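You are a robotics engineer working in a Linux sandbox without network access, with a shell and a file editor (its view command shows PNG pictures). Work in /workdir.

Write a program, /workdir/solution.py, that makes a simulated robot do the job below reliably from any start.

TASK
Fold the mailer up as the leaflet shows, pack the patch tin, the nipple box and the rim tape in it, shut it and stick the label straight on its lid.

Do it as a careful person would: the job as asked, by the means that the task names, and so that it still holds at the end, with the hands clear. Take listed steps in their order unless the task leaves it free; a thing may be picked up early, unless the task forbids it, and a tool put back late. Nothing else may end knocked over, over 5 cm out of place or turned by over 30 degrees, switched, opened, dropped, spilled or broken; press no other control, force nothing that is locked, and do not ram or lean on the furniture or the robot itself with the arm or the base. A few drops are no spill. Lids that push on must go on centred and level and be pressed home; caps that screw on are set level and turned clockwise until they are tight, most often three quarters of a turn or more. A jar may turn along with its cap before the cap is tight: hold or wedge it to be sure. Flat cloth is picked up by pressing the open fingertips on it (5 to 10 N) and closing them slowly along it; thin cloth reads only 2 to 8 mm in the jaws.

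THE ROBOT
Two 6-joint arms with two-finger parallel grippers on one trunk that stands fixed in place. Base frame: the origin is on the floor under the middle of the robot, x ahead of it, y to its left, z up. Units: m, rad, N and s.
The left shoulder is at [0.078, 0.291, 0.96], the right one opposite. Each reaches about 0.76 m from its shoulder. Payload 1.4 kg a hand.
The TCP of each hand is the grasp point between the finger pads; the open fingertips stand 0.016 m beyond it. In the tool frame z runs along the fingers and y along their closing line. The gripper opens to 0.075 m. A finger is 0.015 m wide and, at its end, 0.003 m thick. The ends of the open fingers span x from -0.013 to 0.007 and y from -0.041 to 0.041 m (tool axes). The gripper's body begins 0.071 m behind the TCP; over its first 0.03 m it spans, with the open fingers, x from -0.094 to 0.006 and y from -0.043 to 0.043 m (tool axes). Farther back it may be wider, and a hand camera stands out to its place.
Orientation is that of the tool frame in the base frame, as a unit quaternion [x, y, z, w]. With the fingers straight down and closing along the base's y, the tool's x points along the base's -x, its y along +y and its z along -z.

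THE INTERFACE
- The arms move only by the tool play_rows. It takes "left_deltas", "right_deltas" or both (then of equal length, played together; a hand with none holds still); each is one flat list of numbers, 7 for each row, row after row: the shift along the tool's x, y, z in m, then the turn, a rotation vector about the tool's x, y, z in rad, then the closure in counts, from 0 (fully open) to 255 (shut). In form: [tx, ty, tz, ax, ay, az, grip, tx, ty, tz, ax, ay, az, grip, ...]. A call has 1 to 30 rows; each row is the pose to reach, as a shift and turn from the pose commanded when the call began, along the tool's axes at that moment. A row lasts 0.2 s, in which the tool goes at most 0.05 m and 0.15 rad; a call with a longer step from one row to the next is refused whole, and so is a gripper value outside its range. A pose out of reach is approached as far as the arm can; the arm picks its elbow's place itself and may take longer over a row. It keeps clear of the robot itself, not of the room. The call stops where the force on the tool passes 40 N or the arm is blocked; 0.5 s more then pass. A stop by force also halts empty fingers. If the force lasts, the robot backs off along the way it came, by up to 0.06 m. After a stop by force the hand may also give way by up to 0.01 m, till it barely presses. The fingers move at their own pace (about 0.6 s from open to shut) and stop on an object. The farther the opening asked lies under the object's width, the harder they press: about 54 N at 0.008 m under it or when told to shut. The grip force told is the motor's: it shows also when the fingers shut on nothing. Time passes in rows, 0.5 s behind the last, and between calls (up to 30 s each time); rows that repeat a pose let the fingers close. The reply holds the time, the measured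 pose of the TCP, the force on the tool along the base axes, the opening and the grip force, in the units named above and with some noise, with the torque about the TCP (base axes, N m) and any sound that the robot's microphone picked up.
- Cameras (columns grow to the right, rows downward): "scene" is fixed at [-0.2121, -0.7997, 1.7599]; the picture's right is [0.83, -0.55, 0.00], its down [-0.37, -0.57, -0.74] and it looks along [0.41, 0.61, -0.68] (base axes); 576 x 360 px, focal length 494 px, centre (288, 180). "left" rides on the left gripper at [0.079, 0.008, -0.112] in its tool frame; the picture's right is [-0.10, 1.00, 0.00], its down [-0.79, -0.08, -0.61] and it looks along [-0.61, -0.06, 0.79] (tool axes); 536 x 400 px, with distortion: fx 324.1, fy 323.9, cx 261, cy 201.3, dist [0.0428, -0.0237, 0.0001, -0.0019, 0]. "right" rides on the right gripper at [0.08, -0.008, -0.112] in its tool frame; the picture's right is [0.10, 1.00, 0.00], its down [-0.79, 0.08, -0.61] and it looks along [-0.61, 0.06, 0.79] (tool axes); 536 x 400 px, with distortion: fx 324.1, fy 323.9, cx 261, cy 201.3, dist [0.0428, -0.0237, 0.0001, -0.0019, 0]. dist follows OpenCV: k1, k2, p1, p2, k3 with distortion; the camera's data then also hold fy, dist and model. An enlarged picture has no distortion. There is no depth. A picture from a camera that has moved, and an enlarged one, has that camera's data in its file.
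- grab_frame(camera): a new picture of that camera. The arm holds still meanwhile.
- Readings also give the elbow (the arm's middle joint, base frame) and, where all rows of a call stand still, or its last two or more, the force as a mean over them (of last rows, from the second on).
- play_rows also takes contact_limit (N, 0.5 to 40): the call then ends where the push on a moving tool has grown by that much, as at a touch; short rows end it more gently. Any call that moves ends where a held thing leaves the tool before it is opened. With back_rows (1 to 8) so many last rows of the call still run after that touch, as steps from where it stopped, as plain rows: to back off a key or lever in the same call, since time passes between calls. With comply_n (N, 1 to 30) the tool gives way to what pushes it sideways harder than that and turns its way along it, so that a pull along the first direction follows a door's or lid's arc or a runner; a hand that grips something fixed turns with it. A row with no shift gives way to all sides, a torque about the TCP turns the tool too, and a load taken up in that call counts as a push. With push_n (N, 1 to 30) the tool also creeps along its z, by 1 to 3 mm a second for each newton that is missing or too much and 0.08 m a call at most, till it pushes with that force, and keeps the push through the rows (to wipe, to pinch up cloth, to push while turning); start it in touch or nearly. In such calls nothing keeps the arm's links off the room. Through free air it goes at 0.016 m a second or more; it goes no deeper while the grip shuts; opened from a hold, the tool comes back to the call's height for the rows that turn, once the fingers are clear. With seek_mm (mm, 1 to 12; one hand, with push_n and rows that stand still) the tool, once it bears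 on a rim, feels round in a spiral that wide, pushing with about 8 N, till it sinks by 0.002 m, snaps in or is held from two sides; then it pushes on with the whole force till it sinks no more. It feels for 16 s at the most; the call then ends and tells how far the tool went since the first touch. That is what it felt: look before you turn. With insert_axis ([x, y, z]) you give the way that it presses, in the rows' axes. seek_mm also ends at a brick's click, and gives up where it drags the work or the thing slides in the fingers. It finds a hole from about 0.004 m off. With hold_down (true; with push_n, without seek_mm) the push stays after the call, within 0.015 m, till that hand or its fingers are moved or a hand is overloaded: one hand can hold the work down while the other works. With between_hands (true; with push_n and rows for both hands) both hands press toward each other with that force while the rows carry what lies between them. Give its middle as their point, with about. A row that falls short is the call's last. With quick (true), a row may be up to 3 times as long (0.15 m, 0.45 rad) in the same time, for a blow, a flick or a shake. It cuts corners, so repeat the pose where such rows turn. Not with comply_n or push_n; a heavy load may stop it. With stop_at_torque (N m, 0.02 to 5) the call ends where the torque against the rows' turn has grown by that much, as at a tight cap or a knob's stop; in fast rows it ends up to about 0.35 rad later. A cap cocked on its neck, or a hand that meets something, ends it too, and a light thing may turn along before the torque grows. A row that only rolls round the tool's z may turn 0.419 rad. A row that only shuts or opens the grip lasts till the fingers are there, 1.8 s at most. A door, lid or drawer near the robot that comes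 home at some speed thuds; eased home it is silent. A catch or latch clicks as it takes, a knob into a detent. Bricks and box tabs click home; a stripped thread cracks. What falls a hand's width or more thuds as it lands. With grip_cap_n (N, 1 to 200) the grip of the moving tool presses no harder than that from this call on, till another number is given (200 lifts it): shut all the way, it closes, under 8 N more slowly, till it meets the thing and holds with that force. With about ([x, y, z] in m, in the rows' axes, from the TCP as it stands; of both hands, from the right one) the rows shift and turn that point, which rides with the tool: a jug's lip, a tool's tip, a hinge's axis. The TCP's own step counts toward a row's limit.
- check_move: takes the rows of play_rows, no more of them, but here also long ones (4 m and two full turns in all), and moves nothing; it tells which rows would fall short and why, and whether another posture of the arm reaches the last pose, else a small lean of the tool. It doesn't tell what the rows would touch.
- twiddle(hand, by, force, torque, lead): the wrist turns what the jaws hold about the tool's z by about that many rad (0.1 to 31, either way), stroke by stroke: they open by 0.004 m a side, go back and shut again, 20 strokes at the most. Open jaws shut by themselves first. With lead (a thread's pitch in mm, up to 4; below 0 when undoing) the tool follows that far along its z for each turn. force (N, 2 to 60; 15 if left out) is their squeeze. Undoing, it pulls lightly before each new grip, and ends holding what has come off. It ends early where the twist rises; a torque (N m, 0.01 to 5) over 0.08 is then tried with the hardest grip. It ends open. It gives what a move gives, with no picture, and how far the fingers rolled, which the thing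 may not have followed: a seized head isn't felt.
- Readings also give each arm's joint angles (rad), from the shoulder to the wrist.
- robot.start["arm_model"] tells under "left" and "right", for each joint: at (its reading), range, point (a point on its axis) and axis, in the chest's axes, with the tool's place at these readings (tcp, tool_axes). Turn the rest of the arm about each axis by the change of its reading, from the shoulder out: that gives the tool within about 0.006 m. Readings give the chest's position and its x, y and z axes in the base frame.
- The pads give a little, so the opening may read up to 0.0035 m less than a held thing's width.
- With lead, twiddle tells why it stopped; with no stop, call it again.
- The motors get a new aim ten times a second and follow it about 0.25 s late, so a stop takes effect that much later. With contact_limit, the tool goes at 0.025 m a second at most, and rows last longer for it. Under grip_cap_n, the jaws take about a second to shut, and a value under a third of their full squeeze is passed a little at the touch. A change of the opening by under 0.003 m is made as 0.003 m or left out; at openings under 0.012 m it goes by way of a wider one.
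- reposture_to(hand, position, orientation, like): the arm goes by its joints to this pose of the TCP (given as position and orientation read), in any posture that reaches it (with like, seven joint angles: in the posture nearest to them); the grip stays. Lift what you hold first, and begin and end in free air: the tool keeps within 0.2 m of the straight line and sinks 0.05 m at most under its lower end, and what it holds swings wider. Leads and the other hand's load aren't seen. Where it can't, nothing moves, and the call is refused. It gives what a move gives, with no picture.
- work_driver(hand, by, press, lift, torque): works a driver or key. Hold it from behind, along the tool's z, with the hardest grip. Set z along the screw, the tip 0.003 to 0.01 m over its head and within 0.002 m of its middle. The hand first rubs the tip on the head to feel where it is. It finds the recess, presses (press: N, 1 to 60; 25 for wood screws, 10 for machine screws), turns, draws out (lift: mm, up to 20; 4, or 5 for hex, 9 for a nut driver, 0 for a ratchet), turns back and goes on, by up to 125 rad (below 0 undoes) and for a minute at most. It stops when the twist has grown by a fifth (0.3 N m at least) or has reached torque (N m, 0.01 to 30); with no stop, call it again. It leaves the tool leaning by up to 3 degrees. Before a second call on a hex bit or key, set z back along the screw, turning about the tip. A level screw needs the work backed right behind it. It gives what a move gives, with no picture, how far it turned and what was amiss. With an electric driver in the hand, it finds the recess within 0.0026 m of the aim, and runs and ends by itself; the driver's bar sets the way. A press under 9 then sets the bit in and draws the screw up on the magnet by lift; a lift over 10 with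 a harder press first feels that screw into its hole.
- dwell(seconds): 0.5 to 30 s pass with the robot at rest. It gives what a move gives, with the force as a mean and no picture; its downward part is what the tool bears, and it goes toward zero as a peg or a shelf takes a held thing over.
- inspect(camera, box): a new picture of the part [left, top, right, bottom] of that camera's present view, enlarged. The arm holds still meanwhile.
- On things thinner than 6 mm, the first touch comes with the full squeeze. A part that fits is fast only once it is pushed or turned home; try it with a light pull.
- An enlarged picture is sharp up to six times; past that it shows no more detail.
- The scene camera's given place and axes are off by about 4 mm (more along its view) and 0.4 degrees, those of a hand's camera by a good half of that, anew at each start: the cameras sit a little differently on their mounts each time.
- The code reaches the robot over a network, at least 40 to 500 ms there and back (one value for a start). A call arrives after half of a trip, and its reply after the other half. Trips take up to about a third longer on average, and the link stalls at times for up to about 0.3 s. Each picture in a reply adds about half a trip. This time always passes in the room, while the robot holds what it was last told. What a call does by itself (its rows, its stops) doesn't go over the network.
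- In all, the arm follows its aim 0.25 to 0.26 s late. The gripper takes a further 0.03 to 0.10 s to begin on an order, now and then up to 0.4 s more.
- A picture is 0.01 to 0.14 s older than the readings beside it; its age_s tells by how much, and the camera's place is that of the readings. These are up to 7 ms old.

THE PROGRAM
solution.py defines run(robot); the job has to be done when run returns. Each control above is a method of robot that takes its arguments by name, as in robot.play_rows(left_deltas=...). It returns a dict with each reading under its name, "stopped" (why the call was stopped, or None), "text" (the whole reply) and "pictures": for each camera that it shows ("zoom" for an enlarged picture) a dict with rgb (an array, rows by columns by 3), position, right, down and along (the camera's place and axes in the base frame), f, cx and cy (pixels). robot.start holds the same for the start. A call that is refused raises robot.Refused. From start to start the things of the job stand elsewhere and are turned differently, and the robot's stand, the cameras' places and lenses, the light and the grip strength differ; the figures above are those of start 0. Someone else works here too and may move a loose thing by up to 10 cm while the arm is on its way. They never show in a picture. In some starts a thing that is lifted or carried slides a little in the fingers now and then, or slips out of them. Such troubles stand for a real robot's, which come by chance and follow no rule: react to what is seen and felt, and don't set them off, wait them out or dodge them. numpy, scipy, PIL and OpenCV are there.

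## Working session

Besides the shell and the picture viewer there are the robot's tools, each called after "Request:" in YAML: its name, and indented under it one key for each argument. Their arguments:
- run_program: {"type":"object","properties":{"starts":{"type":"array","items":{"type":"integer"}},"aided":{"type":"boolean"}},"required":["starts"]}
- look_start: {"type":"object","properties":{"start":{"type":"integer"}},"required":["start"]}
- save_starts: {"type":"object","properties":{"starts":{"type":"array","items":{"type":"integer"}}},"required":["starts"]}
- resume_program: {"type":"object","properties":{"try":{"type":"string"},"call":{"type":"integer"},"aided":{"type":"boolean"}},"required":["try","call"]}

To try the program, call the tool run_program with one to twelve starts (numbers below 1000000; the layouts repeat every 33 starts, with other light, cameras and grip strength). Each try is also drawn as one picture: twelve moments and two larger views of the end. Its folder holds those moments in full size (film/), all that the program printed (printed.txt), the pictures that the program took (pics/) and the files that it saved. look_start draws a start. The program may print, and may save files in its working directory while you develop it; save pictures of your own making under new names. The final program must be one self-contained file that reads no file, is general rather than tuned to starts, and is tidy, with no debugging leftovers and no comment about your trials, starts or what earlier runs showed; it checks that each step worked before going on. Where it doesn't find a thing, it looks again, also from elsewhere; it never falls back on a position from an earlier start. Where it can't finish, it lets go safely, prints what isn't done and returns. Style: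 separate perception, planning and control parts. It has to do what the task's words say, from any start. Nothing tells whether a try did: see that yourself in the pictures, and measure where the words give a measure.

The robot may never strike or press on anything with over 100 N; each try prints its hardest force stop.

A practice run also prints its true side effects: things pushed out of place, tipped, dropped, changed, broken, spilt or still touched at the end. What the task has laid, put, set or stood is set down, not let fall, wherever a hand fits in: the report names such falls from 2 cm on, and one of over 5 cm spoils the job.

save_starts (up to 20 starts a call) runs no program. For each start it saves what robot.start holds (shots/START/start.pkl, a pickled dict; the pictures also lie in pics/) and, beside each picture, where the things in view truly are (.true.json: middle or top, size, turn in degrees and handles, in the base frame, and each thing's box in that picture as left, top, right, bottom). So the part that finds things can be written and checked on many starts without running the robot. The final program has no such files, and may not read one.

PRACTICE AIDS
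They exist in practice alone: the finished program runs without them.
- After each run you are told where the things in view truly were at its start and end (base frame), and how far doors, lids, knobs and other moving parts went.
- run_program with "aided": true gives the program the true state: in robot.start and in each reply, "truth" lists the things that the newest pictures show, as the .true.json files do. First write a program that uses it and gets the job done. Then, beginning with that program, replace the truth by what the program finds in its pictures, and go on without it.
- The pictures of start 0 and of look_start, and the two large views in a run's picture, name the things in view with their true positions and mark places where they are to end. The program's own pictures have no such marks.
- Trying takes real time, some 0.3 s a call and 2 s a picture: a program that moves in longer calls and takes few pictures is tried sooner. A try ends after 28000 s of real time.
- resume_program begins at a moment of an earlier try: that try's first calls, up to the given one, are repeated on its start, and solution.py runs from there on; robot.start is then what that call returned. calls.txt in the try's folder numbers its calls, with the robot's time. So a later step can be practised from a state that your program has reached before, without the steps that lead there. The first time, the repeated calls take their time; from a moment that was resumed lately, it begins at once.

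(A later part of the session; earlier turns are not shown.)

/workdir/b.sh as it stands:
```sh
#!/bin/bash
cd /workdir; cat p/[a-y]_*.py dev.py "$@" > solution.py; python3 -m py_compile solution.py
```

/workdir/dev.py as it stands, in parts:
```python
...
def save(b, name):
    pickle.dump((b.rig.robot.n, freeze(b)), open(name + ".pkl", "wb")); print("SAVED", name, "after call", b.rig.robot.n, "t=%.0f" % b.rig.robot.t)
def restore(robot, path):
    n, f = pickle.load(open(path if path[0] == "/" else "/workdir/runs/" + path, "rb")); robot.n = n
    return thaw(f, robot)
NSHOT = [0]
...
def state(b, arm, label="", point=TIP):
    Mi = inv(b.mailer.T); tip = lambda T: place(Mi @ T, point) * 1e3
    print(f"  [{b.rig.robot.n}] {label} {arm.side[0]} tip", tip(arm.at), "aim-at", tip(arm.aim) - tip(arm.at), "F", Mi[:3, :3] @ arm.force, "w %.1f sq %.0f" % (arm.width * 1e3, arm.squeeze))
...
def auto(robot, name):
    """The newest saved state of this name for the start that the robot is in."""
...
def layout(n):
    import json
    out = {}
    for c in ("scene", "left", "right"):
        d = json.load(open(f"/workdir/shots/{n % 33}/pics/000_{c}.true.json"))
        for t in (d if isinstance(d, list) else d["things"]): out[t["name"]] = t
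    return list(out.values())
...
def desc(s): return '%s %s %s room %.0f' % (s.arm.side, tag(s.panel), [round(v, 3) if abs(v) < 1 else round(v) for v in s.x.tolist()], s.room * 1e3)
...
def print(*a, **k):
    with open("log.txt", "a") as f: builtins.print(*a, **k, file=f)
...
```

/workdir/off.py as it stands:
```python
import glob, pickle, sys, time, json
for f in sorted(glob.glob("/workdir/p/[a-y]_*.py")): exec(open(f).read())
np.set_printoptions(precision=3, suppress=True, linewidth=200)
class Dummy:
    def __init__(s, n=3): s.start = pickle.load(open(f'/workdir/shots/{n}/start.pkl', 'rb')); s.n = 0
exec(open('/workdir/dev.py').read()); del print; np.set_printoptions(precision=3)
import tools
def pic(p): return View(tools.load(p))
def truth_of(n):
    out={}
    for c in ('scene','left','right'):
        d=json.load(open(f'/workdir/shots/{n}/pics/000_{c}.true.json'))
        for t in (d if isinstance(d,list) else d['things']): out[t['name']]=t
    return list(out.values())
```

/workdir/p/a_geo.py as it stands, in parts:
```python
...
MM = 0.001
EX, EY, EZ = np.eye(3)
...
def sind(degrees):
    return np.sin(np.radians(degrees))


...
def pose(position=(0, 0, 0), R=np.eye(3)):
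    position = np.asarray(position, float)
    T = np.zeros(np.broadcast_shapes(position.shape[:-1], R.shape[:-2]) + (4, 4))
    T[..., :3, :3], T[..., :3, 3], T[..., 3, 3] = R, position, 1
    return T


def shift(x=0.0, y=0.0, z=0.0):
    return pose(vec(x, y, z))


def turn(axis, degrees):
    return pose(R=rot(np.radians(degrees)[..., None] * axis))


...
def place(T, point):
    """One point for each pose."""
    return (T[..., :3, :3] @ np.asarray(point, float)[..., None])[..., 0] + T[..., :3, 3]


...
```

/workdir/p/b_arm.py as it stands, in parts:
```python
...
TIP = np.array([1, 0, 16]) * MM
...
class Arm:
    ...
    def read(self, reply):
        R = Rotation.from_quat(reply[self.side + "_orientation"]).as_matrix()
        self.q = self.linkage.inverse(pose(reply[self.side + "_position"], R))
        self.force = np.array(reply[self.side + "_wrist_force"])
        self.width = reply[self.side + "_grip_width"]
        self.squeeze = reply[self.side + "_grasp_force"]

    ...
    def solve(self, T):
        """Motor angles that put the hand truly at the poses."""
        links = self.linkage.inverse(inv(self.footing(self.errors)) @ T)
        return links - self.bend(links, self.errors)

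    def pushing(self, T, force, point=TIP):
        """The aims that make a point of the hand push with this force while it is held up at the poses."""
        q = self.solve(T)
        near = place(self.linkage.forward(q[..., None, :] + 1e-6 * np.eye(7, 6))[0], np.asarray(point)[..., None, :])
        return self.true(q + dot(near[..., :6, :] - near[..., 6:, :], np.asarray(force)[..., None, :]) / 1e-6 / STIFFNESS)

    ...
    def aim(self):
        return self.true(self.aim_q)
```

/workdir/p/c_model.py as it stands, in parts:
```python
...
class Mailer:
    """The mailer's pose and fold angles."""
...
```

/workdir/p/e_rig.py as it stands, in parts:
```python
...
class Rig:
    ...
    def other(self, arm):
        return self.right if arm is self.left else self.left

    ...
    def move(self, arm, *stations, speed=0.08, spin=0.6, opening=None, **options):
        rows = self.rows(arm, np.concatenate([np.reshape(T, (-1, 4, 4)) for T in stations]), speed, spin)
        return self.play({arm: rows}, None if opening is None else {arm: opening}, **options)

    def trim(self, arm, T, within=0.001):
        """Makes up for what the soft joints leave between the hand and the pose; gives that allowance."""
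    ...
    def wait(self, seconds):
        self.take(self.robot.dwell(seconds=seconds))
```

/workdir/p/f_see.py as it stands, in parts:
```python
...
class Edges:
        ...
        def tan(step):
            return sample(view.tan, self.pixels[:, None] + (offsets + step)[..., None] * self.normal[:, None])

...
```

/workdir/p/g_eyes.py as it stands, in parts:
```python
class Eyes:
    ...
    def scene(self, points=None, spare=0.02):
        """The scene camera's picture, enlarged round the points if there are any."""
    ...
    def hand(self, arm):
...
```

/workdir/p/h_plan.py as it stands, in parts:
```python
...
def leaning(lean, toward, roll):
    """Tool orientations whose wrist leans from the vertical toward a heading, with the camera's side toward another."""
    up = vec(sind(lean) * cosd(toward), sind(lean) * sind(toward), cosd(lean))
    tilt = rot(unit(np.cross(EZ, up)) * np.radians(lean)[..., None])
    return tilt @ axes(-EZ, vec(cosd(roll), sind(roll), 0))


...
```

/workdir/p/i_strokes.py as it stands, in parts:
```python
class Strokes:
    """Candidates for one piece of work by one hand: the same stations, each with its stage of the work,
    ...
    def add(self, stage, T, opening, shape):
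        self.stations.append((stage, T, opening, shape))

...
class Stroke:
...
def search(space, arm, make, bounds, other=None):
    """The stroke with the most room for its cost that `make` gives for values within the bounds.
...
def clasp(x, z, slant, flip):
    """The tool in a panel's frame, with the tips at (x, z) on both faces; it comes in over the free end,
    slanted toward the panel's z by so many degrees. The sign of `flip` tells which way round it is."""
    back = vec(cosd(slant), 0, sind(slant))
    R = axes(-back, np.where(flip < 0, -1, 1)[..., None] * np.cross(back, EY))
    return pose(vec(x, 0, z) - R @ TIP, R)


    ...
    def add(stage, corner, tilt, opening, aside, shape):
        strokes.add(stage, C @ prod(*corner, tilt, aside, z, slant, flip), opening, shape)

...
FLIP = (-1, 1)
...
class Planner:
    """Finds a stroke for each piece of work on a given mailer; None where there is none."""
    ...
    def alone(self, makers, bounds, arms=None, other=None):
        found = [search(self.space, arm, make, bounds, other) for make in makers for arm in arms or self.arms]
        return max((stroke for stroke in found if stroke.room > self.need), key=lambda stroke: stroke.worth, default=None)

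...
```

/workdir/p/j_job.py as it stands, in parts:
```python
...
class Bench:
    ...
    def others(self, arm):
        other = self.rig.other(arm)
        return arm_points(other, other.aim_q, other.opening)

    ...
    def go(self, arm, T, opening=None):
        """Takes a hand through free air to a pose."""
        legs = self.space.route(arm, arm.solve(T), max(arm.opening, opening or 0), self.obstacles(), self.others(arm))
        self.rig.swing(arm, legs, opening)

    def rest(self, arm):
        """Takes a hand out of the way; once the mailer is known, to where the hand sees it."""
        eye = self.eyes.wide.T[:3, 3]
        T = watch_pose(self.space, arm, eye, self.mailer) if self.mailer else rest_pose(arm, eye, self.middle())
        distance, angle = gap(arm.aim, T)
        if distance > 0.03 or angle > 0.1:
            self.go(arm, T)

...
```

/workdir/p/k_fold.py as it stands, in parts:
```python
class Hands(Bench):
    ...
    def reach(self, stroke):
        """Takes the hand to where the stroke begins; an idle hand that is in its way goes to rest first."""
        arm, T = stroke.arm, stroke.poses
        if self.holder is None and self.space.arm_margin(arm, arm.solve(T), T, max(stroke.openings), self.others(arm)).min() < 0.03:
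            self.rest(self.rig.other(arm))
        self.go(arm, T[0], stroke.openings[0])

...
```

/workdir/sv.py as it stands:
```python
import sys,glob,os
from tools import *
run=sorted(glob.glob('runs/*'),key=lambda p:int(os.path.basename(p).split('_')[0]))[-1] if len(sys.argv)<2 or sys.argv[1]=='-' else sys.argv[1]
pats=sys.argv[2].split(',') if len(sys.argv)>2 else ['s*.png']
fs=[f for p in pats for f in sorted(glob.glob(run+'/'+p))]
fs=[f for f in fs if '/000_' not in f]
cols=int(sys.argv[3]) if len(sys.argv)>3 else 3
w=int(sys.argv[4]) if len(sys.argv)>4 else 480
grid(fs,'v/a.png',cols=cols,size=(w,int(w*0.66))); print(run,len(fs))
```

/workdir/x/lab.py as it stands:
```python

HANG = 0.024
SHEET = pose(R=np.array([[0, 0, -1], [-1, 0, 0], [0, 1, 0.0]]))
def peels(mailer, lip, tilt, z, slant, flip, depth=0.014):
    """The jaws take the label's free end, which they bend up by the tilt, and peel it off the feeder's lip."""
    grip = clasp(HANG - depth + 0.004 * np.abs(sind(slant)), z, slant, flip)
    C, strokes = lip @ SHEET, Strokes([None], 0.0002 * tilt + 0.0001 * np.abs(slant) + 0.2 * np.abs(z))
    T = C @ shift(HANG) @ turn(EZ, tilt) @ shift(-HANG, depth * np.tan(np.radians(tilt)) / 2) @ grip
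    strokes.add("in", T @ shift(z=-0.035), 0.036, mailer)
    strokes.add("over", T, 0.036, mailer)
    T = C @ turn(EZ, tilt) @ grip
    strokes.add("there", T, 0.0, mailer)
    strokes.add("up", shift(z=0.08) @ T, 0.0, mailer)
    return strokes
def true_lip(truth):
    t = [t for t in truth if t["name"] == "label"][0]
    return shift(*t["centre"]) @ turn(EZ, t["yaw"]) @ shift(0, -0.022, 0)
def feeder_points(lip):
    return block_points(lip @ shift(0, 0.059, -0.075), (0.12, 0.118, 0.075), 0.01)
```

```bash
cd /workdir && cat runs/058_start23/log.txt | cut -c1-200; python3 sv.py runs/058_start23 's*.png' 6 300
```

```text
from /workdir/runs/039_start23/cal.pkl
right None [12, 0.04, -2, 0.255] room 10
  [48] shut r tip [-40.  -11.2   0. ] aim-at [-0.   1.2  2. ] F [-1.8  1.3  0.1] w 0.9 sq 2
   shut [([0.48, 0.232, 0.807], -82.0, 0, [0.804, 0.81])]
  [51] up6 r tip [-39.9  -9.9   5. ] aim-at [-0.1  2.   3.1] F [-4.6  3.2 -5.2] w 0.9 sq 3
   up6 [([0.48, 0.232, 0.809], -82.0, 0, [0.804, 0.815])]
  [54] up12 r tip [-39.2  -9.    3.8] aim-at [-0.8  4.1 10.3] F [ 1.5 -1.5 -1.9] w 0.0 sq 50
   up12 [([0.48, 0.232, 0.809], -82.0, 0, [0.804, 0.813])]
  [57] up20 r tip [-38.6  -7.6   6.5] aim-at [-1.4  6.7 15.5] F [-5.5 -0.1 -6.7] w 0.0 sq 50
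   up20 [([0.48, 0.232, 0.809], -82.0, 0, [0.804, 0.815])]
  [60] up30 r tip [-38.2  -6.1   7.8] aim-at [-1.8 10.2 24.3] F [ 3.5 -9.  -5.4] w 0.3 sq 50
   up30 [([0.481, 0.232, 0.81], -82.0, 0, [0.804, 0.816])]
  [63] up42 r tip [-38.4  -0.5  16.1] aim-at [-1.6 10.6 27.9] F [ 1.5 -7.6 -5.7] w 0.3 sq 50
   up42 [([0.486, 0.233, 0.816], -82.0, 4, [0.808, 0.824])]
  [66] up56 r tip [-38.9   5.   24.9] aim-at [-1.1 11.1 33.2] F [ 0.1 -4.6 -8.9] w 0.6 sq 50
   up56 [([0.492, 0.234, 0.821], -82.0, 8, [0.811, 0.832])]
  [69] up70 r tip [-38.3   9.8  32. ] aim-at [-1.7 12.2 40.1] F [ -3.6   0.7 -11.2] w 0.9 sq 50
   up70 [([0.497, 0.234, 0.826], -82.0, 11, [0.813, 0.838])]
  [72] stopped: stopped in row 6 (right hand): the held thing left the tool; the commanded pose is now the measured one
Traceback (most recent call last):
  File "solution.py", line 2089, in run
    try: f(robot)
         ~^^^^^^^
  File "solution.py", line 2131, in run
    rig.move(A, way(y, z) @ s["there"][0], speed=0.015); t = both("up%d" % z)
    ~~~~~~~~^^^^^^^^^^^^^^^^^^^^^^^^^^^^^^^^^^^^^^^^^^^
  File "solution.py", line 669, in move
    return self.play({arm: rows}, None if opening is None else {arm: opening}, **options)
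           ~~~~~~~~~^^^^^^^^^^^^^^^^^^^^^^^^^^^^^^^^^^^^^^^^^^^^^^^^^^^^^^^^^^^^^^^^^^^^^
  File "solution.py", line 654, in play
    raise Stopped(stopped)
<run_path>.Stopped: stopped in row 6 (right hand): the held thing left the tool; the commanded pose is now the measured one

runs/058_start23 16
```

View /workdir/v/a.png

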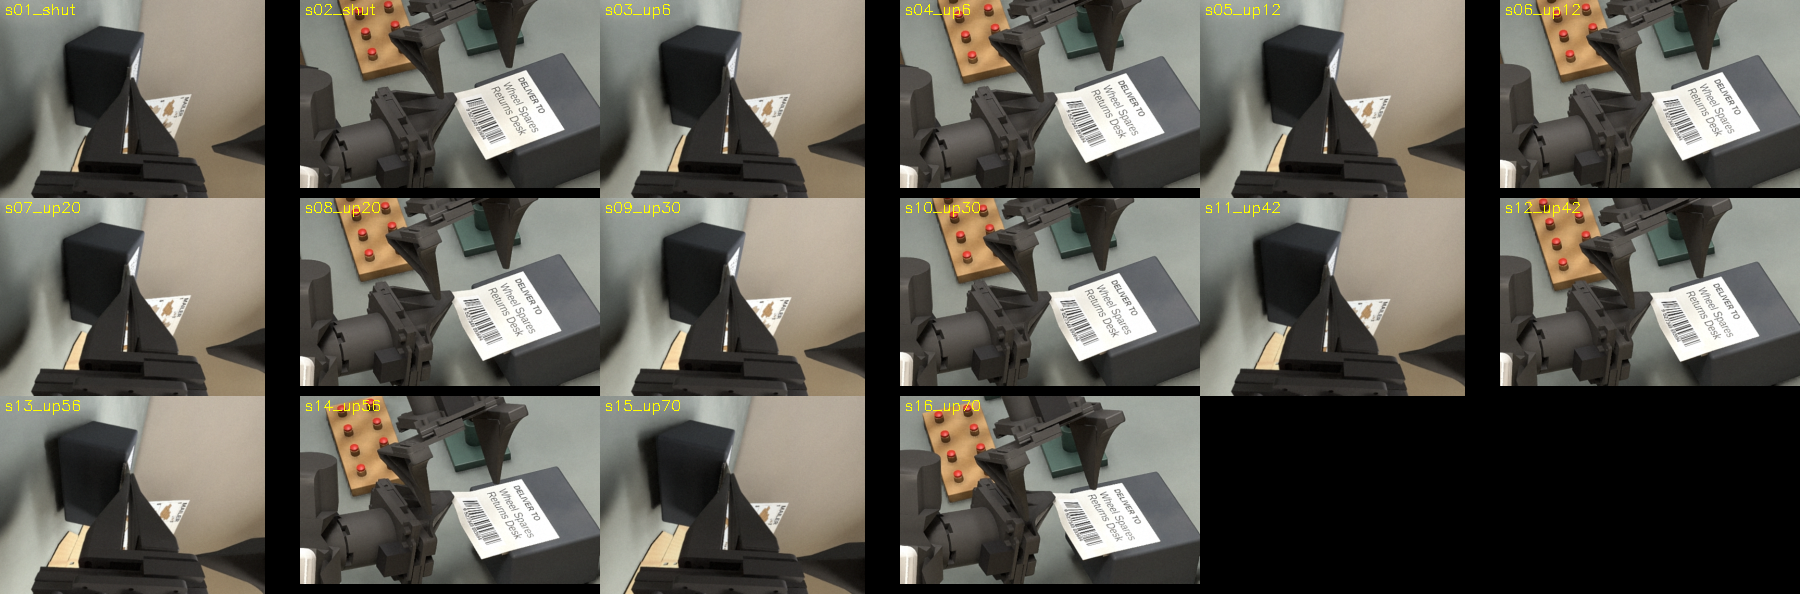

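```bash
cd /workdir && cat >> x/lab.py <<'EOF'
def steep(mailer, lip, top, tilt, z, slant, flip, depth=0.016):
    grip = clasp(HANG - depth + 0.004 * np.abs(sind(slant)), z, slant, flip)
    C, strokes = lip @ SHEET, Strokes([None], 0.0001 * tilt + 0.0001 * np.abs(slant) + 0.2 * np.abs(z))
    T = C @ shift(HANG) @ turn(EZ, tilt) @ shift(-HANG, depth * np.tan(np.radians(tilt)) / 2) @ grip
    strokes.add("in", T @ shift(z=-0.035), 0.036, mailer)
    strokes.add("over", T, 0.036, mailer)
    for share in np.linspace(0, 1, 7):
        T = C @ shift(-0.003) @ turn(EZ, tilt + share * (top - tilt)) @ shift(0.003) @ grip
        strokes.add("there", T, 0.0, mailer)
    strokes.add("up", shift(z=0.06) @ T, 0.0, mailer)
    return strokes
def lshot(b, label, P, arm=None, w=0.09):
    NSHOT[0] += 1
    v = b.eyes.hand(arm) if arm else b.eyes.scene(P[None], w)
    cv2.imwrite(f"s{NSHOT[0]:02d}_{label}.png", v.rgb[:, :, ::-1])
    t = [t for t in b.rig.robot.last if t["name"] == "label"]
    if not arm: print("  ", label, [(t["centre"], t["yaw"], t["tilt"], t["foot_top_z"]) for t in t])
    return t[0] if t else None
EOF
cat > x/m2.py <<'EOF'
exec(open('/workdir/x/lab.py').read())
@guarded
def run(robot):
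    b = auto(robot, "cal"); rig = b.rig; L, R = rig.arms
    lip = true_lip(layout(b.start_no)); b.space.things["feeder"] = feeder_points(lip); P = lip[:3, 3]
    s = b.planner.alone([partial(steep, b.mailer, lip, 100)], [(0, 45), (0, 0), (-20, 20), FLIP]); print(desc(s))
    A, B = s.arm, rig.other(s.arm)
    b.rest(B); b.reach(s); b.mailer = Mailer(lip)
    def both(name): state(b, A, name); lshot(b, name, place(A.at, TIP), A); return lshot(b, name, place(A.at, TIP))
    rig.trim(A, s["in"][0], 0.001)
    rig.move(A, s["over"], speed=0.03); rig.trim(A, s["over"][0])
    rig.move(A, s["there"][0], speed=0.015, opening=0, grip_cap_n=200); rig.wait(1); both("shut")
    for k, T in enumerate(s["there"][1:]):
        rig.move(A, T @ shift(z=-0.007), speed=0.015, spin=0.3); both("roll%d" % k)
    for z in (12, 18, 25, 33, 42):
        rig.move(A, T @ shift(z=-z * MM), speed=0.015); t = both("up%d" % z)
    save(b, "peeled")
EOF
cat > t_h.py <<'EOF'
exec(open('/workdir/off.py').read()); exec(open('/workdir/x/lab.py').read())
for n in (23,15,0,4):
  b=restore(Dummy(),f'039_start{n}/cal.pkl'); L,R=b.rig.arms; b.planner=Planner(b.space,b.rig.arms)
  b.space.front=0.2
  lip = true_lip(layout(n)); b.space.things["feeder"] = feeder_points(lip)
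  for a in (L,R):
    s = b.planner.alone([partial(steep, b.mailer, lip,100)], [(0, 45), (0, 0), (-20, 20), FLIP], [a]); print(n, s and desc(s))
EOF
python3 t_h.py; ./b.sh x/m2.py
```

```text
23 left None [25, 0.0, 0.008, -0.369] room 8
23 None
15 left None [42, 0.0, 9, -0.701] room 9
15 None
0 left None [14, 0.0, -0.178, -0.23] room 8
0 None
4 None
4 None
```

Request:
resume_program:
  try: "039_start23"
  call: 40
  aided: true

```text
start 23: the program ran to its end; ended at 98 s after 41 calls; force stops 0; side effects: post label is still touched; picture: runs/059_start23/film.png
truly, at the start (base frame, m): mailer middle [0.489, -0.052, 0.731], turned -136.0 degrees; patch tin middle [0.436, -0.384, 0.742], turned 79.0 degrees; mailer inside top [0.491, -0.055, 0.733], turned -136.0 degrees; nipple box middle [0.506, -0.402, 0.742], turned 70.0 degrees; rim tape middle [0.576, -0.425, 0.742], turned 75.0 degrees; label middle [0.48, 0.232, 0.805], turned -82.0 degrees; blue nipple driver middle [0.512, 0.44, 0.796], turned -90.0 degrees; rim plug middle [0.367, 0.426, 0.752], turned -90.0 degrees; rim plug middle [0.403, 0.426, 0.752], turned -90.0 degrees; rim plug middle [0.367, 0.462, 0.752], turned -90.0 degrees; rim plug middle [0.403, 0.462, 0.752], turned -90.0 degrees; rim plug middle [0.367, 0.498, 0.752], turned -90.0 degrees; rim plug middle [0.403, 0.498, 0.752], turned -90.0 degrees; plug rack middle [0.385, 0.48, 0.741], turned -90.0 degrees; rim plug middle [0.367, 0.534, 0.752], turned -90.0 degrees; rim plug middle [0.403, 0.534, 0.752], turned -90.0 degrees
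truly, at the end (base frame, m): mailer middle [0.489, -0.052, 0.731], turned -136.0 degrees; patch tin middle [0.436, -0.384, 0.742], turned 79.0 degrees; mailer inside top [0.491, -0.055, 0.733], turned -136.0 degrees; nipple box middle [0.506, -0.402, 0.742], turned 70.0 degrees; rim tape middle [0.576, -0.425, 0.742], turned 75.0 degrees; label middle [0.486, 0.234, 0.83], turned -82.0 degrees; label feeder middle [0.517, 0.238, 0.775], turned -82.0 degrees; mailer left front ear middle [0.505, 0.09, 0.731], turned to -0.0 degrees (shut 90.0, open 0.0); mailer right inner wall middle [0.341, -0.193, 0.731], turned to 0.0 degrees (shut 90.0, open 0.0); mailer right wall top middle [0.369, -0.166, 0.731], turned to 0.0 degrees (shut 90.0, open 0.0); rim plug middle [0.403, 0.426, 0.752], turned -90.0 degrees; driver holder middle [0.51, 0.44, 0.753], turned -90.0 degrees; mailer right outer wall middle [0.398, -0.139, 0.731], turned to -0.0 degrees (shut 90.0, open 0.0); rim plug middle [0.367, 0.426, 0.752], turned -90.0 degrees; mailer right back ear middle [0.472, -0.195, 0.731], turned to 0.0 degrees (shut 90.0, open 0.0); mailer left inner wall middle [0.636, 0.088, 0.731], turned to 0.0 degrees (shut 90.0, open 0.0)
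truly, parts that move: mailer right inner wall turns from 90 (shut) to 0 (open) degrees: 0 at the start, 0 to 0 on the way, 0 at the end; mailer right wall top turns from 90 (shut) to 0 (open) degrees: 0 at the start, 0 to 0 on the way, 0 at the end; mailer left front ear turns from 90 (shut) to 0 (open) degrees: -0 at the start, -0 to -0 on the way, -0 at the end; mailer right outer wall turns from 90 (shut) to 0 (open) degrees: -0 at the start, -0 to -0 on the way, -0 at the end; mailer right back ear turns from 90 (shut) to 0 (open) degrees: 0 at the start, 0 to 0 on the way, 0 at the end; mailer front wall turns from 90 (shut) to 0 (open) degrees: 0 at the start, 0 to 0 on the way, 0 at the end; mailer right front ear turns from 90 (shut) to 0 (open) degrees: -0 at the start, -0 to -0 on the way, -0 at the end; mailer left outer wall turns from 90 (shut) to 0 (open) degrees: -0 at the start, -0 to -0 on the way, -0 at the end
real 52 s, cpu 2 s
```

```bash
cd /workdir && cat runs/059_start23/log.txt | cut -c1-200; python3 sv.py runs/059_start23 's*.png' 6 300
```

```text
from /workdir/runs/039_start23/cal.pkl
left None [25, 0.0, 0.008, -0.369] room 8
  [46] shut l tip [ 0.6 -5.6  7.6] aim-at [-0.6 -1.3 -2.9] F [-0.   3.4 -4.5] w 0.0 sq 50
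   shut [([0.48, 0.232, 0.811], -82.0, 0, [0.804, 0.818])]
  [49] roll0 l tip [-0.5 -7.9 14. ] aim-at [ 0.5 -3.3 -3. ] F [ 3.   9.5 -7.1] w 0.0 sq 50
   roll0 [([0.476, 0.232, 0.814], -82.0, 0, [0.804, 0.824])]
  [52] roll1 l tip [-1.4 -4.1 18.4] aim-at [ 1.4 -4.4 -4.5] F [-0.8 -3.   2.5] w 0.0 sq 50
   roll1 [([0.476, 0.232, 0.816], -82.0, 0, [0.804, 0.829])]
  [55] roll2 l tip [-0.7  0.3 21.5] aim-at [ 0.7 -5.5 -5.5] F [-1.7 -4.2  5. ] w 0.0 sq 50
   roll2 [([0.476, 0.232, 0.818], -82.0, 0, [0.804, 0.833])]
  [58] roll3 l tip [ 0.1  6.1 21.3] aim-at [-0.1 -7.5 -3.9] F [-0.5 -1.7  2.1] w 0.0 sq 50
   roll3 [([0.476, 0.232, 0.82], -82.0, 0, [0.804, 0.835])]
  [61] roll4 l tip [ 0.1  9.7 21.1] aim-at [-0.1 -7.3 -3. ] F [ 0.2 -1.3  0.7] w 0.0 sq 50
   roll4 [([0.476, 0.232, 0.82], -82.0, 0, [0.804, 0.836])]
  [64] roll5 l tip [ 0.6 13.7 19. ] aim-at [-0.6 -7.4 -1.3] F [-0.4 -2.3  0.7] w 0.0 sq 50
   roll5 [([0.476, 0.232, 0.82], -82.0, 0, [0.804, 0.836])]
  [67] up12 l tip [ 0.6 14.1 20.8] aim-at [-0.6 -6.9  1.8] F [-1.4 -5.9 -3.9] w 0.0 sq 50
   up12 [([0.476, 0.232, 0.82], -82.0, 0, [0.804, 0.836])]
  [70] up18 l tip [ 0.4 14.8 23.5] aim-at [-0.3 -6.6  5. ] F [ 0.1 -1.1 -5.7] w 0.0 sq 50
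   up18 [([0.476, 0.232, 0.82], -82.0, 0, [0.804, 0.836])]
  [73] up25 l tip [-1.  16.  29.3] aim-at [ 1.  -6.6  6.2] F [ -0.3  -3.6 -12.2] w 0.0 sq 50
   up25 [([0.476, 0.232, 0.82], -82.0, 0, [0.804, 0.836])]
  [76] up33 l tip [-1.2 19.2 35.8] aim-at [ 1.2 -8.4  7.6] F [  0.3  -2.2 -11.1] w 0.0 sq 50
   up33 [([0.48, 0.233, 0.825], -82.0, 3, [0.808, 0.842])]
  [79] up42 l tip [-1.2 24.5 43.5] aim-at [  1.3 -12.1   8.6] F [  0.8  -1.8 -14.4] w 0.0 sq 50
   up42 [([0.486, 0.234, 0.83], -82.0, 7, [0.811, 0.85])]
SAVED peeled after call 81 t=98
runs/059_start23 24
```

View /workdir/v/a.png

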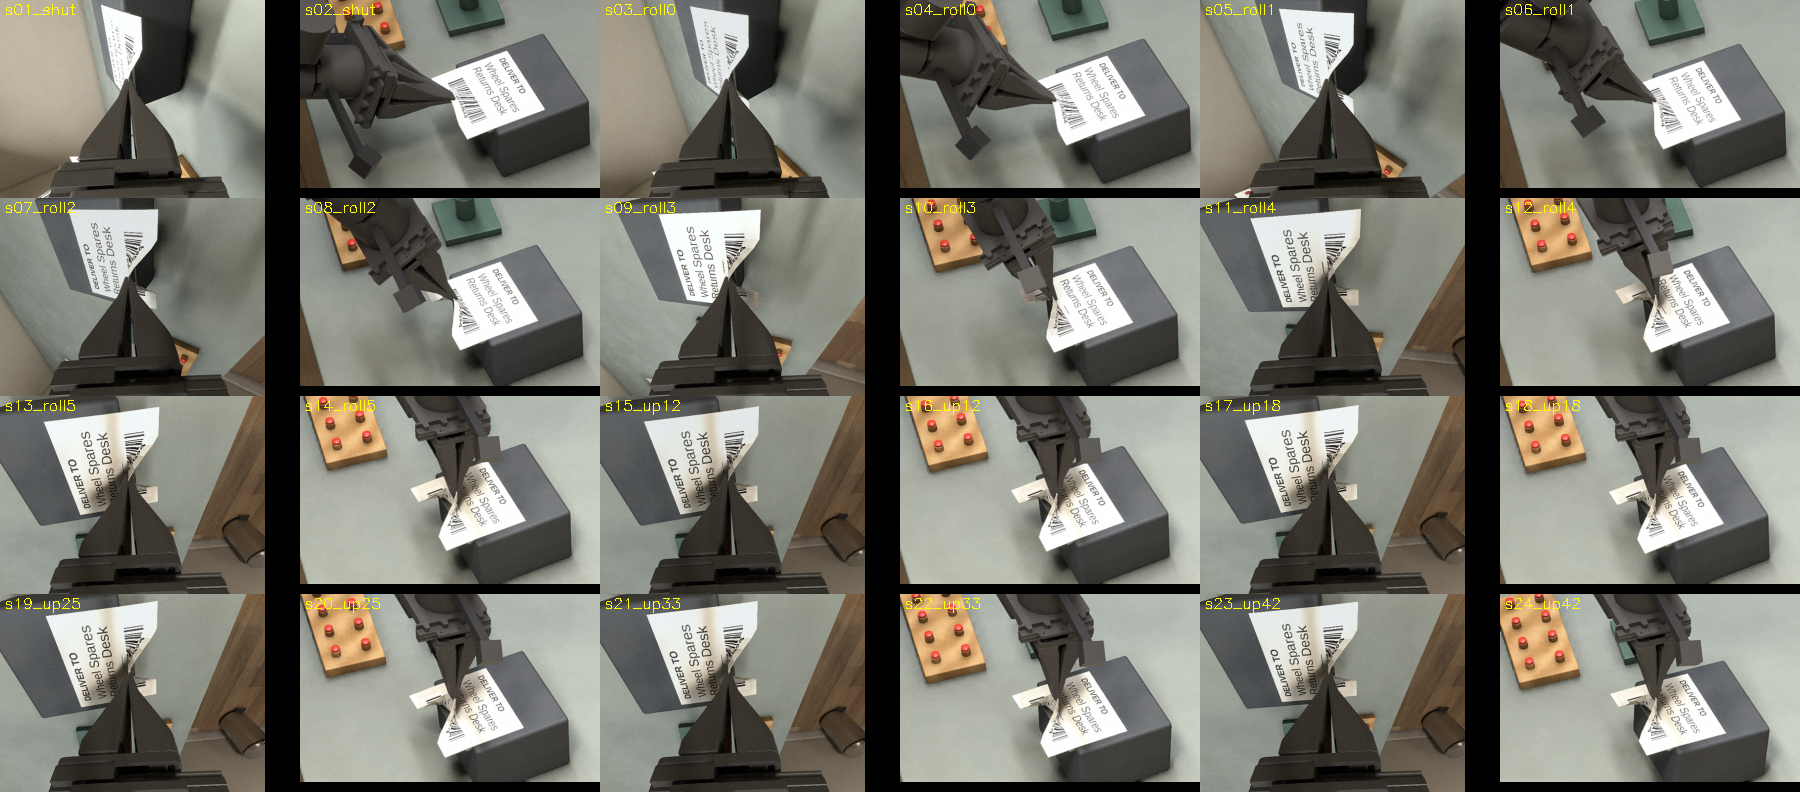

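```bash
cd /workdir && cat >> x/lab.py <<'EOF'
def pokes(mailer, P, lean, toward, roll):
    R = leaning(lean, toward, roll); T = pose(P - R @ TIP, R); strokes = Strokes([None], 0.0001 * lean)
    strokes.add("in", shift(z=0.03) @ T, 0.0, mailer); strokes.add("down", shift(z=0.008) @ T, 0.0, mailer)
    return strokes
EOF
cat > x/m3.py <<'EOF'
exec(open('/workdir/x/lab.py').read())
@guarded
def run(robot):
    b = auto(robot, "peeled"); rig = b.rig; L, R = rig.arms; A, B = L, R
    lip = true_lip(layout(b.start_no)); lip = shift(-0.004) @ lip; b.space.things["feeder"] = feeder_points(lip); P = lip[:3, 3]
    def both(name): state(b, A, name); state(b, B, name); return lshot(b, name, place(A.at, TIP))
    rig.move(A, A.aim @ shift(z=0.034), speed=0.015); both("slack"); T0 = A.aim
    m = b.mailer; b.mailer = None
    s = b.planner.alone([partial(pokes, Mailer(shift(0.5, -0.1, 0.7315)), place(lip, [0.054, 0.04, 0]))], [(0, 50), (-180, 180), (-180, 180)], [R], b.others(R)); print(desc(s))
    b.go(B, s["in"][0], 0.0); b.mailer = m
    rig.trim(B, s["in"][0]); rig.move(B, s["down"], speed=0.03); rig.trim(B, s["down"][0])
    rig.move(B, B.pushing(shift(z=-0.008) @ s["down"][0], -24 * EZ), speed=0.02); both("held")
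    for z in (15, 25, 32, 39, 46, 53, 60, 67, 74):
        rig.move(A, T0 @ shift(z=-z * MM), speed=0.015); t = both("up%d" % z)
    save(b, "peeled2")
EOF
cat > t_h.py <<'EOF'
exec(open('/workdir/off.py').read()); exec(open('/workdir/x/lab.py').read())
b=restore(Dummy(),f'059_start23/peeled.pkl'); L,R=b.rig.arms; b.planner=Planner(b.space,b.rig.arms)
lip = true_lip(layout(23)); b.space.things["feeder"] = feeder_points(lip)
L.aim_q=L.solve(L.aim@shift(z=0.034))
s = search(b.space,R,partial(pokes, Mailer(shift(0.5, -0.1, 0.7315)), place(lip, [0.054, 0.04, 0])), [(0, 50), (-180, 180), (-180, 180)], b.others(R)); print(desc(s))
EOF
python3 t_h.py; ./b.sh x/m3.py
```

```text
right None [49, -116, 123] room 2
```

```bash
cd /workdir && sed -i 's/    m = b.mailer; b.mailer = None/    m = b.mailer; b.mailer = None; b.planner.need = -0.003/' x/m3.py && ./b.sh x/m3.py
```

```text
(no output)
```

Request:
resume_program:
  try: "059_start23"
  call: 81
  aided: true

```text
start 23: the program ran to its end; ended at 123 s after 11 calls; force stops 0; side effects: post label is still touched; picture: runs/060_start23/film.png
truly, at the start (base frame, m): mailer middle [0.489, -0.052, 0.731], turned -136.0 degrees; patch tin middle [0.436, -0.384, 0.742], turned 79.0 degrees; mailer inside top [0.491, -0.055, 0.733], turned -136.0 degrees; nipple box middle [0.506, -0.402, 0.742], turned 70.0 degrees; rim tape middle [0.576, -0.425, 0.742], turned 75.0 degrees; label middle [0.48, 0.232, 0.805], turned -82.0 degrees; blue nipple driver middle [0.512, 0.44, 0.796], turned -90.0 degrees; rim plug middle [0.367, 0.426, 0.752], turned -90.0 degrees; rim plug middle [0.403, 0.426, 0.752], turned -90.0 degrees; rim plug middle [0.367, 0.462, 0.752], turned -90.0 degrees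; rim plug middle [0.403, 0.462, 0.752], turned -90.0 degrees; rim plug middle [0.367, 0.498, 0.752], turned -90.0 degrees; rim plug middle [0.403, 0.498, 0.752], turned -90.0 degrees; plug rack middle [0.385, 0.48, 0.741], turned -90.0 degrees; rim plug middle [0.367, 0.534, 0.752], turned -90.0 degrees; rim plug middle [0.403, 0.534, 0.752], turned -90.0 degrees
truly, at the end (base frame, m): mailer middle [0.489, -0.052, 0.731], turned -136.0 degrees; patch tin middle [0.436, -0.384, 0.742], turned 79.0 degrees; mailer inside top [0.491, -0.055, 0.733], turned -136.0 degrees; nipple box middle [0.506, -0.402, 0.742], turned 70.0 degrees; rim tape middle [0.576, -0.425, 0.742], turned 75.0 degrees; label middle [0.475, 0.232, 0.82], turned -82.0 degrees; label feeder middle [0.512, 0.238, 0.767], turned -82.0 degrees; mailer left front ear middle [0.505, 0.09, 0.731], turned to -0.0 degrees (shut 90.0, open 0.0); mailer left wall top middle [0.608, 0.061, 0.731], turned to 0.0 degrees (shut 90.0, open 0.0); mailer left outer wall middle [0.579, 0.034, 0.731], turned to -0.0 degrees (shut 90.0, open 0.0); mailer front wall middle [0.425, 0.015, 0.731], turned to 0.0 degrees (shut 90.0, open 0.0); mailer left inner wall middle [0.636, 0.088, 0.731], turned to 0.0 degrees (shut 90.0, open 0.0); blue nipple driver middle [0.512, 0.44, 0.796], turned -90.0 degrees; rim plug middle [0.403, 0.426, 0.752], turned -90.0 degrees; rim plug middle [0.367, 0.426, 0.752], turned -90.0 degrees; driver holder middle [0.51, 0.44, 0.753], turned -90.0 degrees
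truly, parts that move: mailer right inner wall turns from 90 (shut) to 0 (open) degrees: 0 at the start, 0 to 0 on the way, 0 at the end; mailer right wall top turns from 90 (shut) to 0 (open) degrees: 0 at the start, 0 to 0 on the way, 0 at the end; mailer left front ear turns from 90 (shut) to 0 (open) degrees: -0 at the start, -0 to -0 on the way, -0 at the end; mailer right outer wall turns from 90 (shut) to 0 (open) degrees: -0 at the start, -0 to -0 on the way, -0 at the end; mailer right back ear turns from 90 (shut) to 0 (open) degrees: 0 at the start, 0 to 0 on the way, 0 at the end; mailer front wall turns from 90 (shut) to 0 (open) degrees: 0 at the start, 0 to 0 on the way, 0 at the end; mailer right front ear turns from 90 (shut) to 0 (open) degrees: -0 at the start, -0 to -0 on the way, -0 at the end; mailer left outer wall turns from 90 (shut) to 0 (open) degrees: -0 at the start, -0 to -0 on the way, -0 at the end
FAILED Stopped('stopped in row 12 (right hand): the arm was blocked (hand on something outside); the commanded pose is now the measured one')
real 41 s, cpu 1 s
```

```bash
cd /workdir && cat runs/060_start23/log.txt | cut -c1-200; python3 sv.py runs/060_start23 's*.png' 4 400
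```

```text
from /workdir/runs/059_start23/peeled.pkl
  [82] slack l tip [-0.1 14.1 26.3] aim-at [ 0.1 -7.4 -7.6] F [ 0.8  5.1 14.8] w 0.0 sq 49
  [82] slack r tip [ 451.  -172.9  123.2] aim-at [-1.4  2.  -0.2] F [1.  1.2 1.2] w 75.0 sq 0
   slack [([0.475, 0.232, 0.82], -82.0, 0, [0.804, 0.836])]
right None [50, -127, -16] room 5
  [92] stopped: stopped in row 12 (right hand): the arm was blocked (hand on something outside); the commanded pose is now the measured one
Traceback (most recent call last):
  File "solution.py", line 2089, in run
    try: f(robot)
         ~^^^^^^^
  File "solution.py", line 2110, in run
    rig.move(B, B.pushing(shift(z=-0.008) @ s["down"][0], -24 * EZ), speed=0.02); both("held")
    ~~~~~~~~^^^^^^^^^^^^^^^^^^^^^^^^^^^^^^^^^^^^^^^^^^^^^^^^^^^^^^^^^^^^^^^^^^^^
  File "solution.py", line 669, in move
    return self.play({arm: rows}, None if opening is None else {arm: opening}, **options)
           ~~~~~~~~~^^^^^^^^^^^^^^^^^^^^^^^^^^^^^^^^^^^^^^^^^^^^^^^^^^^^^^^^^^^^^^^^^^^^^
  File "solution.py", line 654, in play
    raise Stopped(stopped)
<run_path>.Stopped: stopped in row 12 (right hand): the arm was blocked (hand on something outside); the commanded pose is now the measured one

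runs/060_start23 1
```

View /workdir/v/a.png

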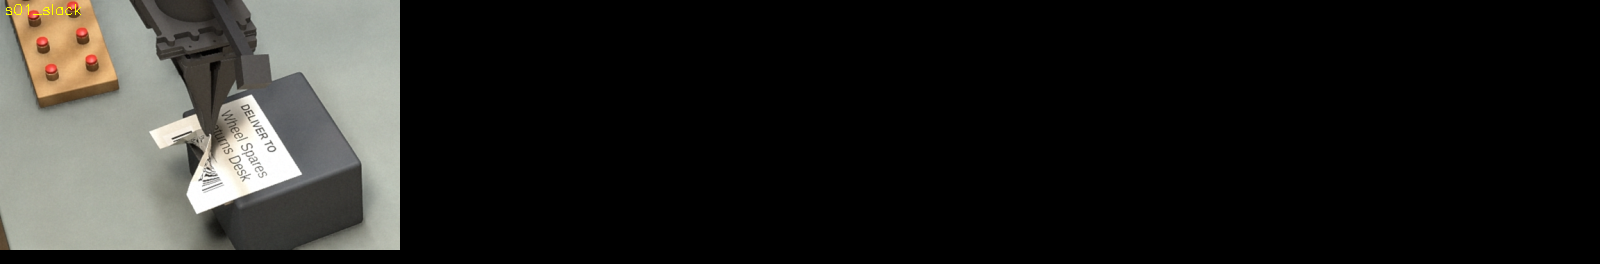

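```bash
cd /workdir && python3 - <<'EOF'
s=open('x/m3.py').read()
s=s.replace('''both("slack"); T0 = A.aim''','''rig.grip(A, 0.012); both("slack"); rig.move(A, A.aim @ shift(z=0.004)); rig.grip(A, 0); T0 = A.aim; both("again")''')
s=s.replace('-24 * EZ','-16 * EZ').replace("(15, 25, 32, 39, 46, 53, 60, 67, 74)","(15, 25, 32, 38, 44, 50, 56, 62, 68)")
open('x/m3.py','w').write(s)
EOF
./b.sh x/m3.py; grep -n "def pushing" -A14 p/b_arm.py
```

```text
139:    def pushing(self, T, force, point=TIP):
140-        """The aims that make a point of the hand push with this force while it is held up at the poses."""
141-        q = self.solve(T)
142-        near = place(self.linkage.forward(q[..., None, :] + 1e-6 * np.eye(7, 6))[0], np.asarray(point)[..., None, :])
143-        return self.true(q + dot(near[..., :6, :] - near[..., 6:, :], np.asarray(force)[..., None, :]) / 1e-6 / STIFFNESS)
144-
145-    @property
146-    def at(self):
147-        return self.true(self.q)
148-
149-    @property
150-    def aim(self):
151-        return self.true(self.aim_q)
152-
```

Request:
resume_program:
  try: "059_start23"
  call: 81
  aided: true

```text
start 23: the program ran to its end; ended at 128 s after 21 calls; force stops 0; side effects: post label feed is still touched; picture: runs/061_start23/film.png
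truly, at the start (base frame, m): mailer middle [0.489, -0.052, 0.731], turned -136.0 degrees; patch tin middle [0.436, -0.384, 0.742], turned 79.0 degrees; mailer inside top [0.491, -0.055, 0.733], turned -136.0 degrees; nipple box middle [0.506, -0.402, 0.742], turned 70.0 degrees; rim tape middle [0.576, -0.425, 0.742], turned 75.0 degrees; label middle [0.48, 0.232, 0.805], turned -82.0 degrees; blue nipple driver middle [0.512, 0.44, 0.796], turned -90.0 degrees; rim plug middle [0.367, 0.426, 0.752], turned -90.0 degrees; rim plug middle [0.403, 0.426, 0.752], turned -90.0 degrees; rim plug middle [0.367, 0.462, 0.752], turned -90.0 degrees; rim plug middle [0.403, 0.462, 0.752], turned -90.0 degrees; rim plug middle [0.367, 0.498, 0.752], turned -90.0 degrees; rim plug middle [0.403, 0.498, 0.752], turned -90.0 degrees; plug rack middle [0.385, 0.48, 0.741], turned -90.0 degrees; rim plug middle [0.367, 0.534, 0.752], turned -90.0 degrees; rim plug middle [0.403, 0.534, 0.752], turned -90.0 degrees
truly, at the end (base frame, m): mailer middle [0.489, -0.052, 0.731], turned -136.0 degrees; patch tin middle [0.436, -0.384, 0.742], turned 79.0 degrees; mailer inside top [0.491, -0.055, 0.733], turned -136.0 degrees; nipple box middle [0.506, -0.402, 0.742], turned 70.0 degrees; rim tape middle [0.576, -0.425, 0.742], turned 75.0 degrees; label middle [0.476, 0.234, 0.805], turned -83.0 degrees; label feeder middle [0.512, 0.238, 0.767], turned -83.0 degrees; mailer left front ear middle [0.505, 0.09, 0.731], turned to -0.0 degrees (shut 90.0, open 0.0); mailer left wall top middle [0.608, 0.061, 0.731], turned to 0.0 degrees (shut 90.0, open 0.0); mailer left outer wall middle [0.579, 0.034, 0.731], turned to -0.0 degrees (shut 90.0, open 0.0); mailer front wall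 middle [0.425, 0.015, 0.731], turned to 0.0 degrees (shut 90.0, open 0.0); mailer left inner wall middle [0.636, 0.088, 0.731], turned to 0.0 degrees (shut 90.0, open 0.0); blue nipple driver middle [0.512, 0.44, 0.796], turned -90.0 degrees; rim plug middle [0.403, 0.426, 0.752], turned -90.0 degrees; rim plug middle [0.367, 0.426, 0.752], turned -90.0 degrees; driver holder middle [0.51, 0.44, 0.753], turned -90.0 degrees
truly, parts that move: mailer left front ear turns from 90 (shut) to 0 (open) degrees: -0 at the start, -0 to -0 on the way, -0 at the end; mailer right inner wall turns from 90 (shut) to 0 (open) degrees: 0 at the start, 0 to 0 on the way, 0 at the end; mailer right wall top turns from 90 (shut) to 0 (open) degrees: 0 at the start, 0 to 0 on the way, 0 at the end; mailer right outer wall turns from 90 (shut) to 0 (open) degrees: -0 at the start, -0 to -0 on the way, -0 at the end; mailer right back ear turns from 90 (shut) to 0 (open) degrees: 0 at the start, 0 to 0 on the way, 0 at the end; mailer left inner wall turns from 90 (shut) to 0 (open) degrees: 0 at the start, 0 to 0 on the way, 0 at the end; mailer front wall turns from 90 (shut) to 0 (open) degrees: 0 at the start, 0 to 0 on the way, 0 at the end; mailer left wall top turns from 90 (shut) to 0 (open) degrees: 0 at the start, 0 to 0 on the way, 0 at the end
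FAILED Stopped('stopped in row 1 (left hand): the held thing left the tool; the commanded pose is now the measured one')
real 54 s, cpu 1 s
```

```bash
cd /workdir && cat runs/061_start23/log.txt | cut -c1-200; python3 sv.py runs/061_start23 's*.png' 4 400
```

```text
from /workdir/runs/059_start23/peeled.pkl
  [83] slack l tip [-0.7  8.5 19.5] aim-at [ 0.7 -1.8 -0.8] F [0.1 0.8 0.1] w 12.0 sq 0
  [83] slack r tip [ 451.  -172.9  123.2] aim-at [-1.4  2.  -0.2] F [0.3 1.  0.8] w 75.0 sq 0
   slack [([0.475, 0.232, 0.82], -82.0, 0, [0.804, 0.836])]
  [86] again l tip [ 0.3 13.1 16.5] aim-at [-0.2 -7.  -1.7] F [-0.7  2.3  3.8] w 0.0 sq 50
  [86] again r tip [ 451.  -172.9  123.2] aim-at [-1.4  2.  -0.2] F [0.7 0.5 0.8] w 75.0 sq 0
   again [([0.475, 0.232, 0.82], -82.0, 0, [0.804, 0.836])]
right None [50, -125, -14] room 3
  [94] held l tip [ 0.3 13.5 16.2] aim-at [-0.3 -7.3 -1.5] F [0.4 3.1 3.3] w 0.0 sq 50
  [94] held r tip [ 60.4  28.8 -15.5] aim-at [ 37.4 -44.5 -73.8] F [ 5.8 -7.3 23.8] w 0.0 sq 38
   held [([0.475, 0.232, 0.82], -82.0, 0, [0.804, 0.836])]
  [96] up15 l tip [-1.6 15.3 22.8] aim-at [ 1.7 -6.4  6.7] F [-0.4 -3.2 -9.4] w 0.0 sq 50
  [96] up15 r tip [ 60.5  28.9 -15.5] aim-at [ 37.3 -44.6 -73.8] F [ 5.4 -6.6 24. ] w 0.0 sq 38
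   up15 [([0.475, 0.232, 0.82], -82.0, 0, [0.804, 0.836])]
  [98] up25 l tip [-2.2 16.6 29.3] aim-at [ 2.3 -5.9 10.1] F [  1.2  -2.2 -13. ] w 0.0 sq 50
  [98] up25 r tip [ 60.5  29.  -15.4] aim-at [ 37.4 -44.7 -73.9] F [ 6.2 -6.9 24.4] w 0.0 sq 38
   up25 [([0.475, 0.232, 0.82], -82.0, 0, [0.804, 0.836])]
  [100] up32 l tip [-3.8 16.  33.8] aim-at [ 3.8 -4.1 12.4] F [  0.8   0.8 -11.8] w 0.0 sq 49
  [100] up32 r tip [ 59.5  29.5 -13.7] aim-at [ 38.3 -45.2 -75.7] F [ 5.  -6.7 22.7] w 0.0 sq 39
   up32 [([0.476, 0.234, 0.819], -83.0, 0, [0.804, 0.835])]
  [102] stopped: stopped in row 1 (left hand): the held thing left the tool; the commanded pose is now the measured one
Traceback (most recent call last):
  File "solution.py", line 2089, in run
    try: f(robot)
         ~^^^^^^^
  File "solution.py", line 2112, in run
    rig.move(A, T0 @ shift(z=-z * MM), speed=0.015); t = both("up%d" % z)
    ~~~~~~~~^^^^^^^^^^^^^^^^^^^^^^^^^^^^^^^^^^^^^^^
  File "solution.py", line 669, in move
    return self.play({arm: rows}, None if opening is None else {arm: opening}, **options)
           ~~~~~~~~~^^^^^^^^^^^^^^^^^^^^^^^^^^^^^^^^^^^^^^^^^^^^^^^^^^^^^^^^^^^^^^^^^^^^^
  File "solution.py", line 654, in play
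    raise Stopped(stopped)
<run_path>.Stopped: stopped in row 1 (left hand): the held thing left the tool; the commanded pose is now the measured one

runs/061_start23 6
```

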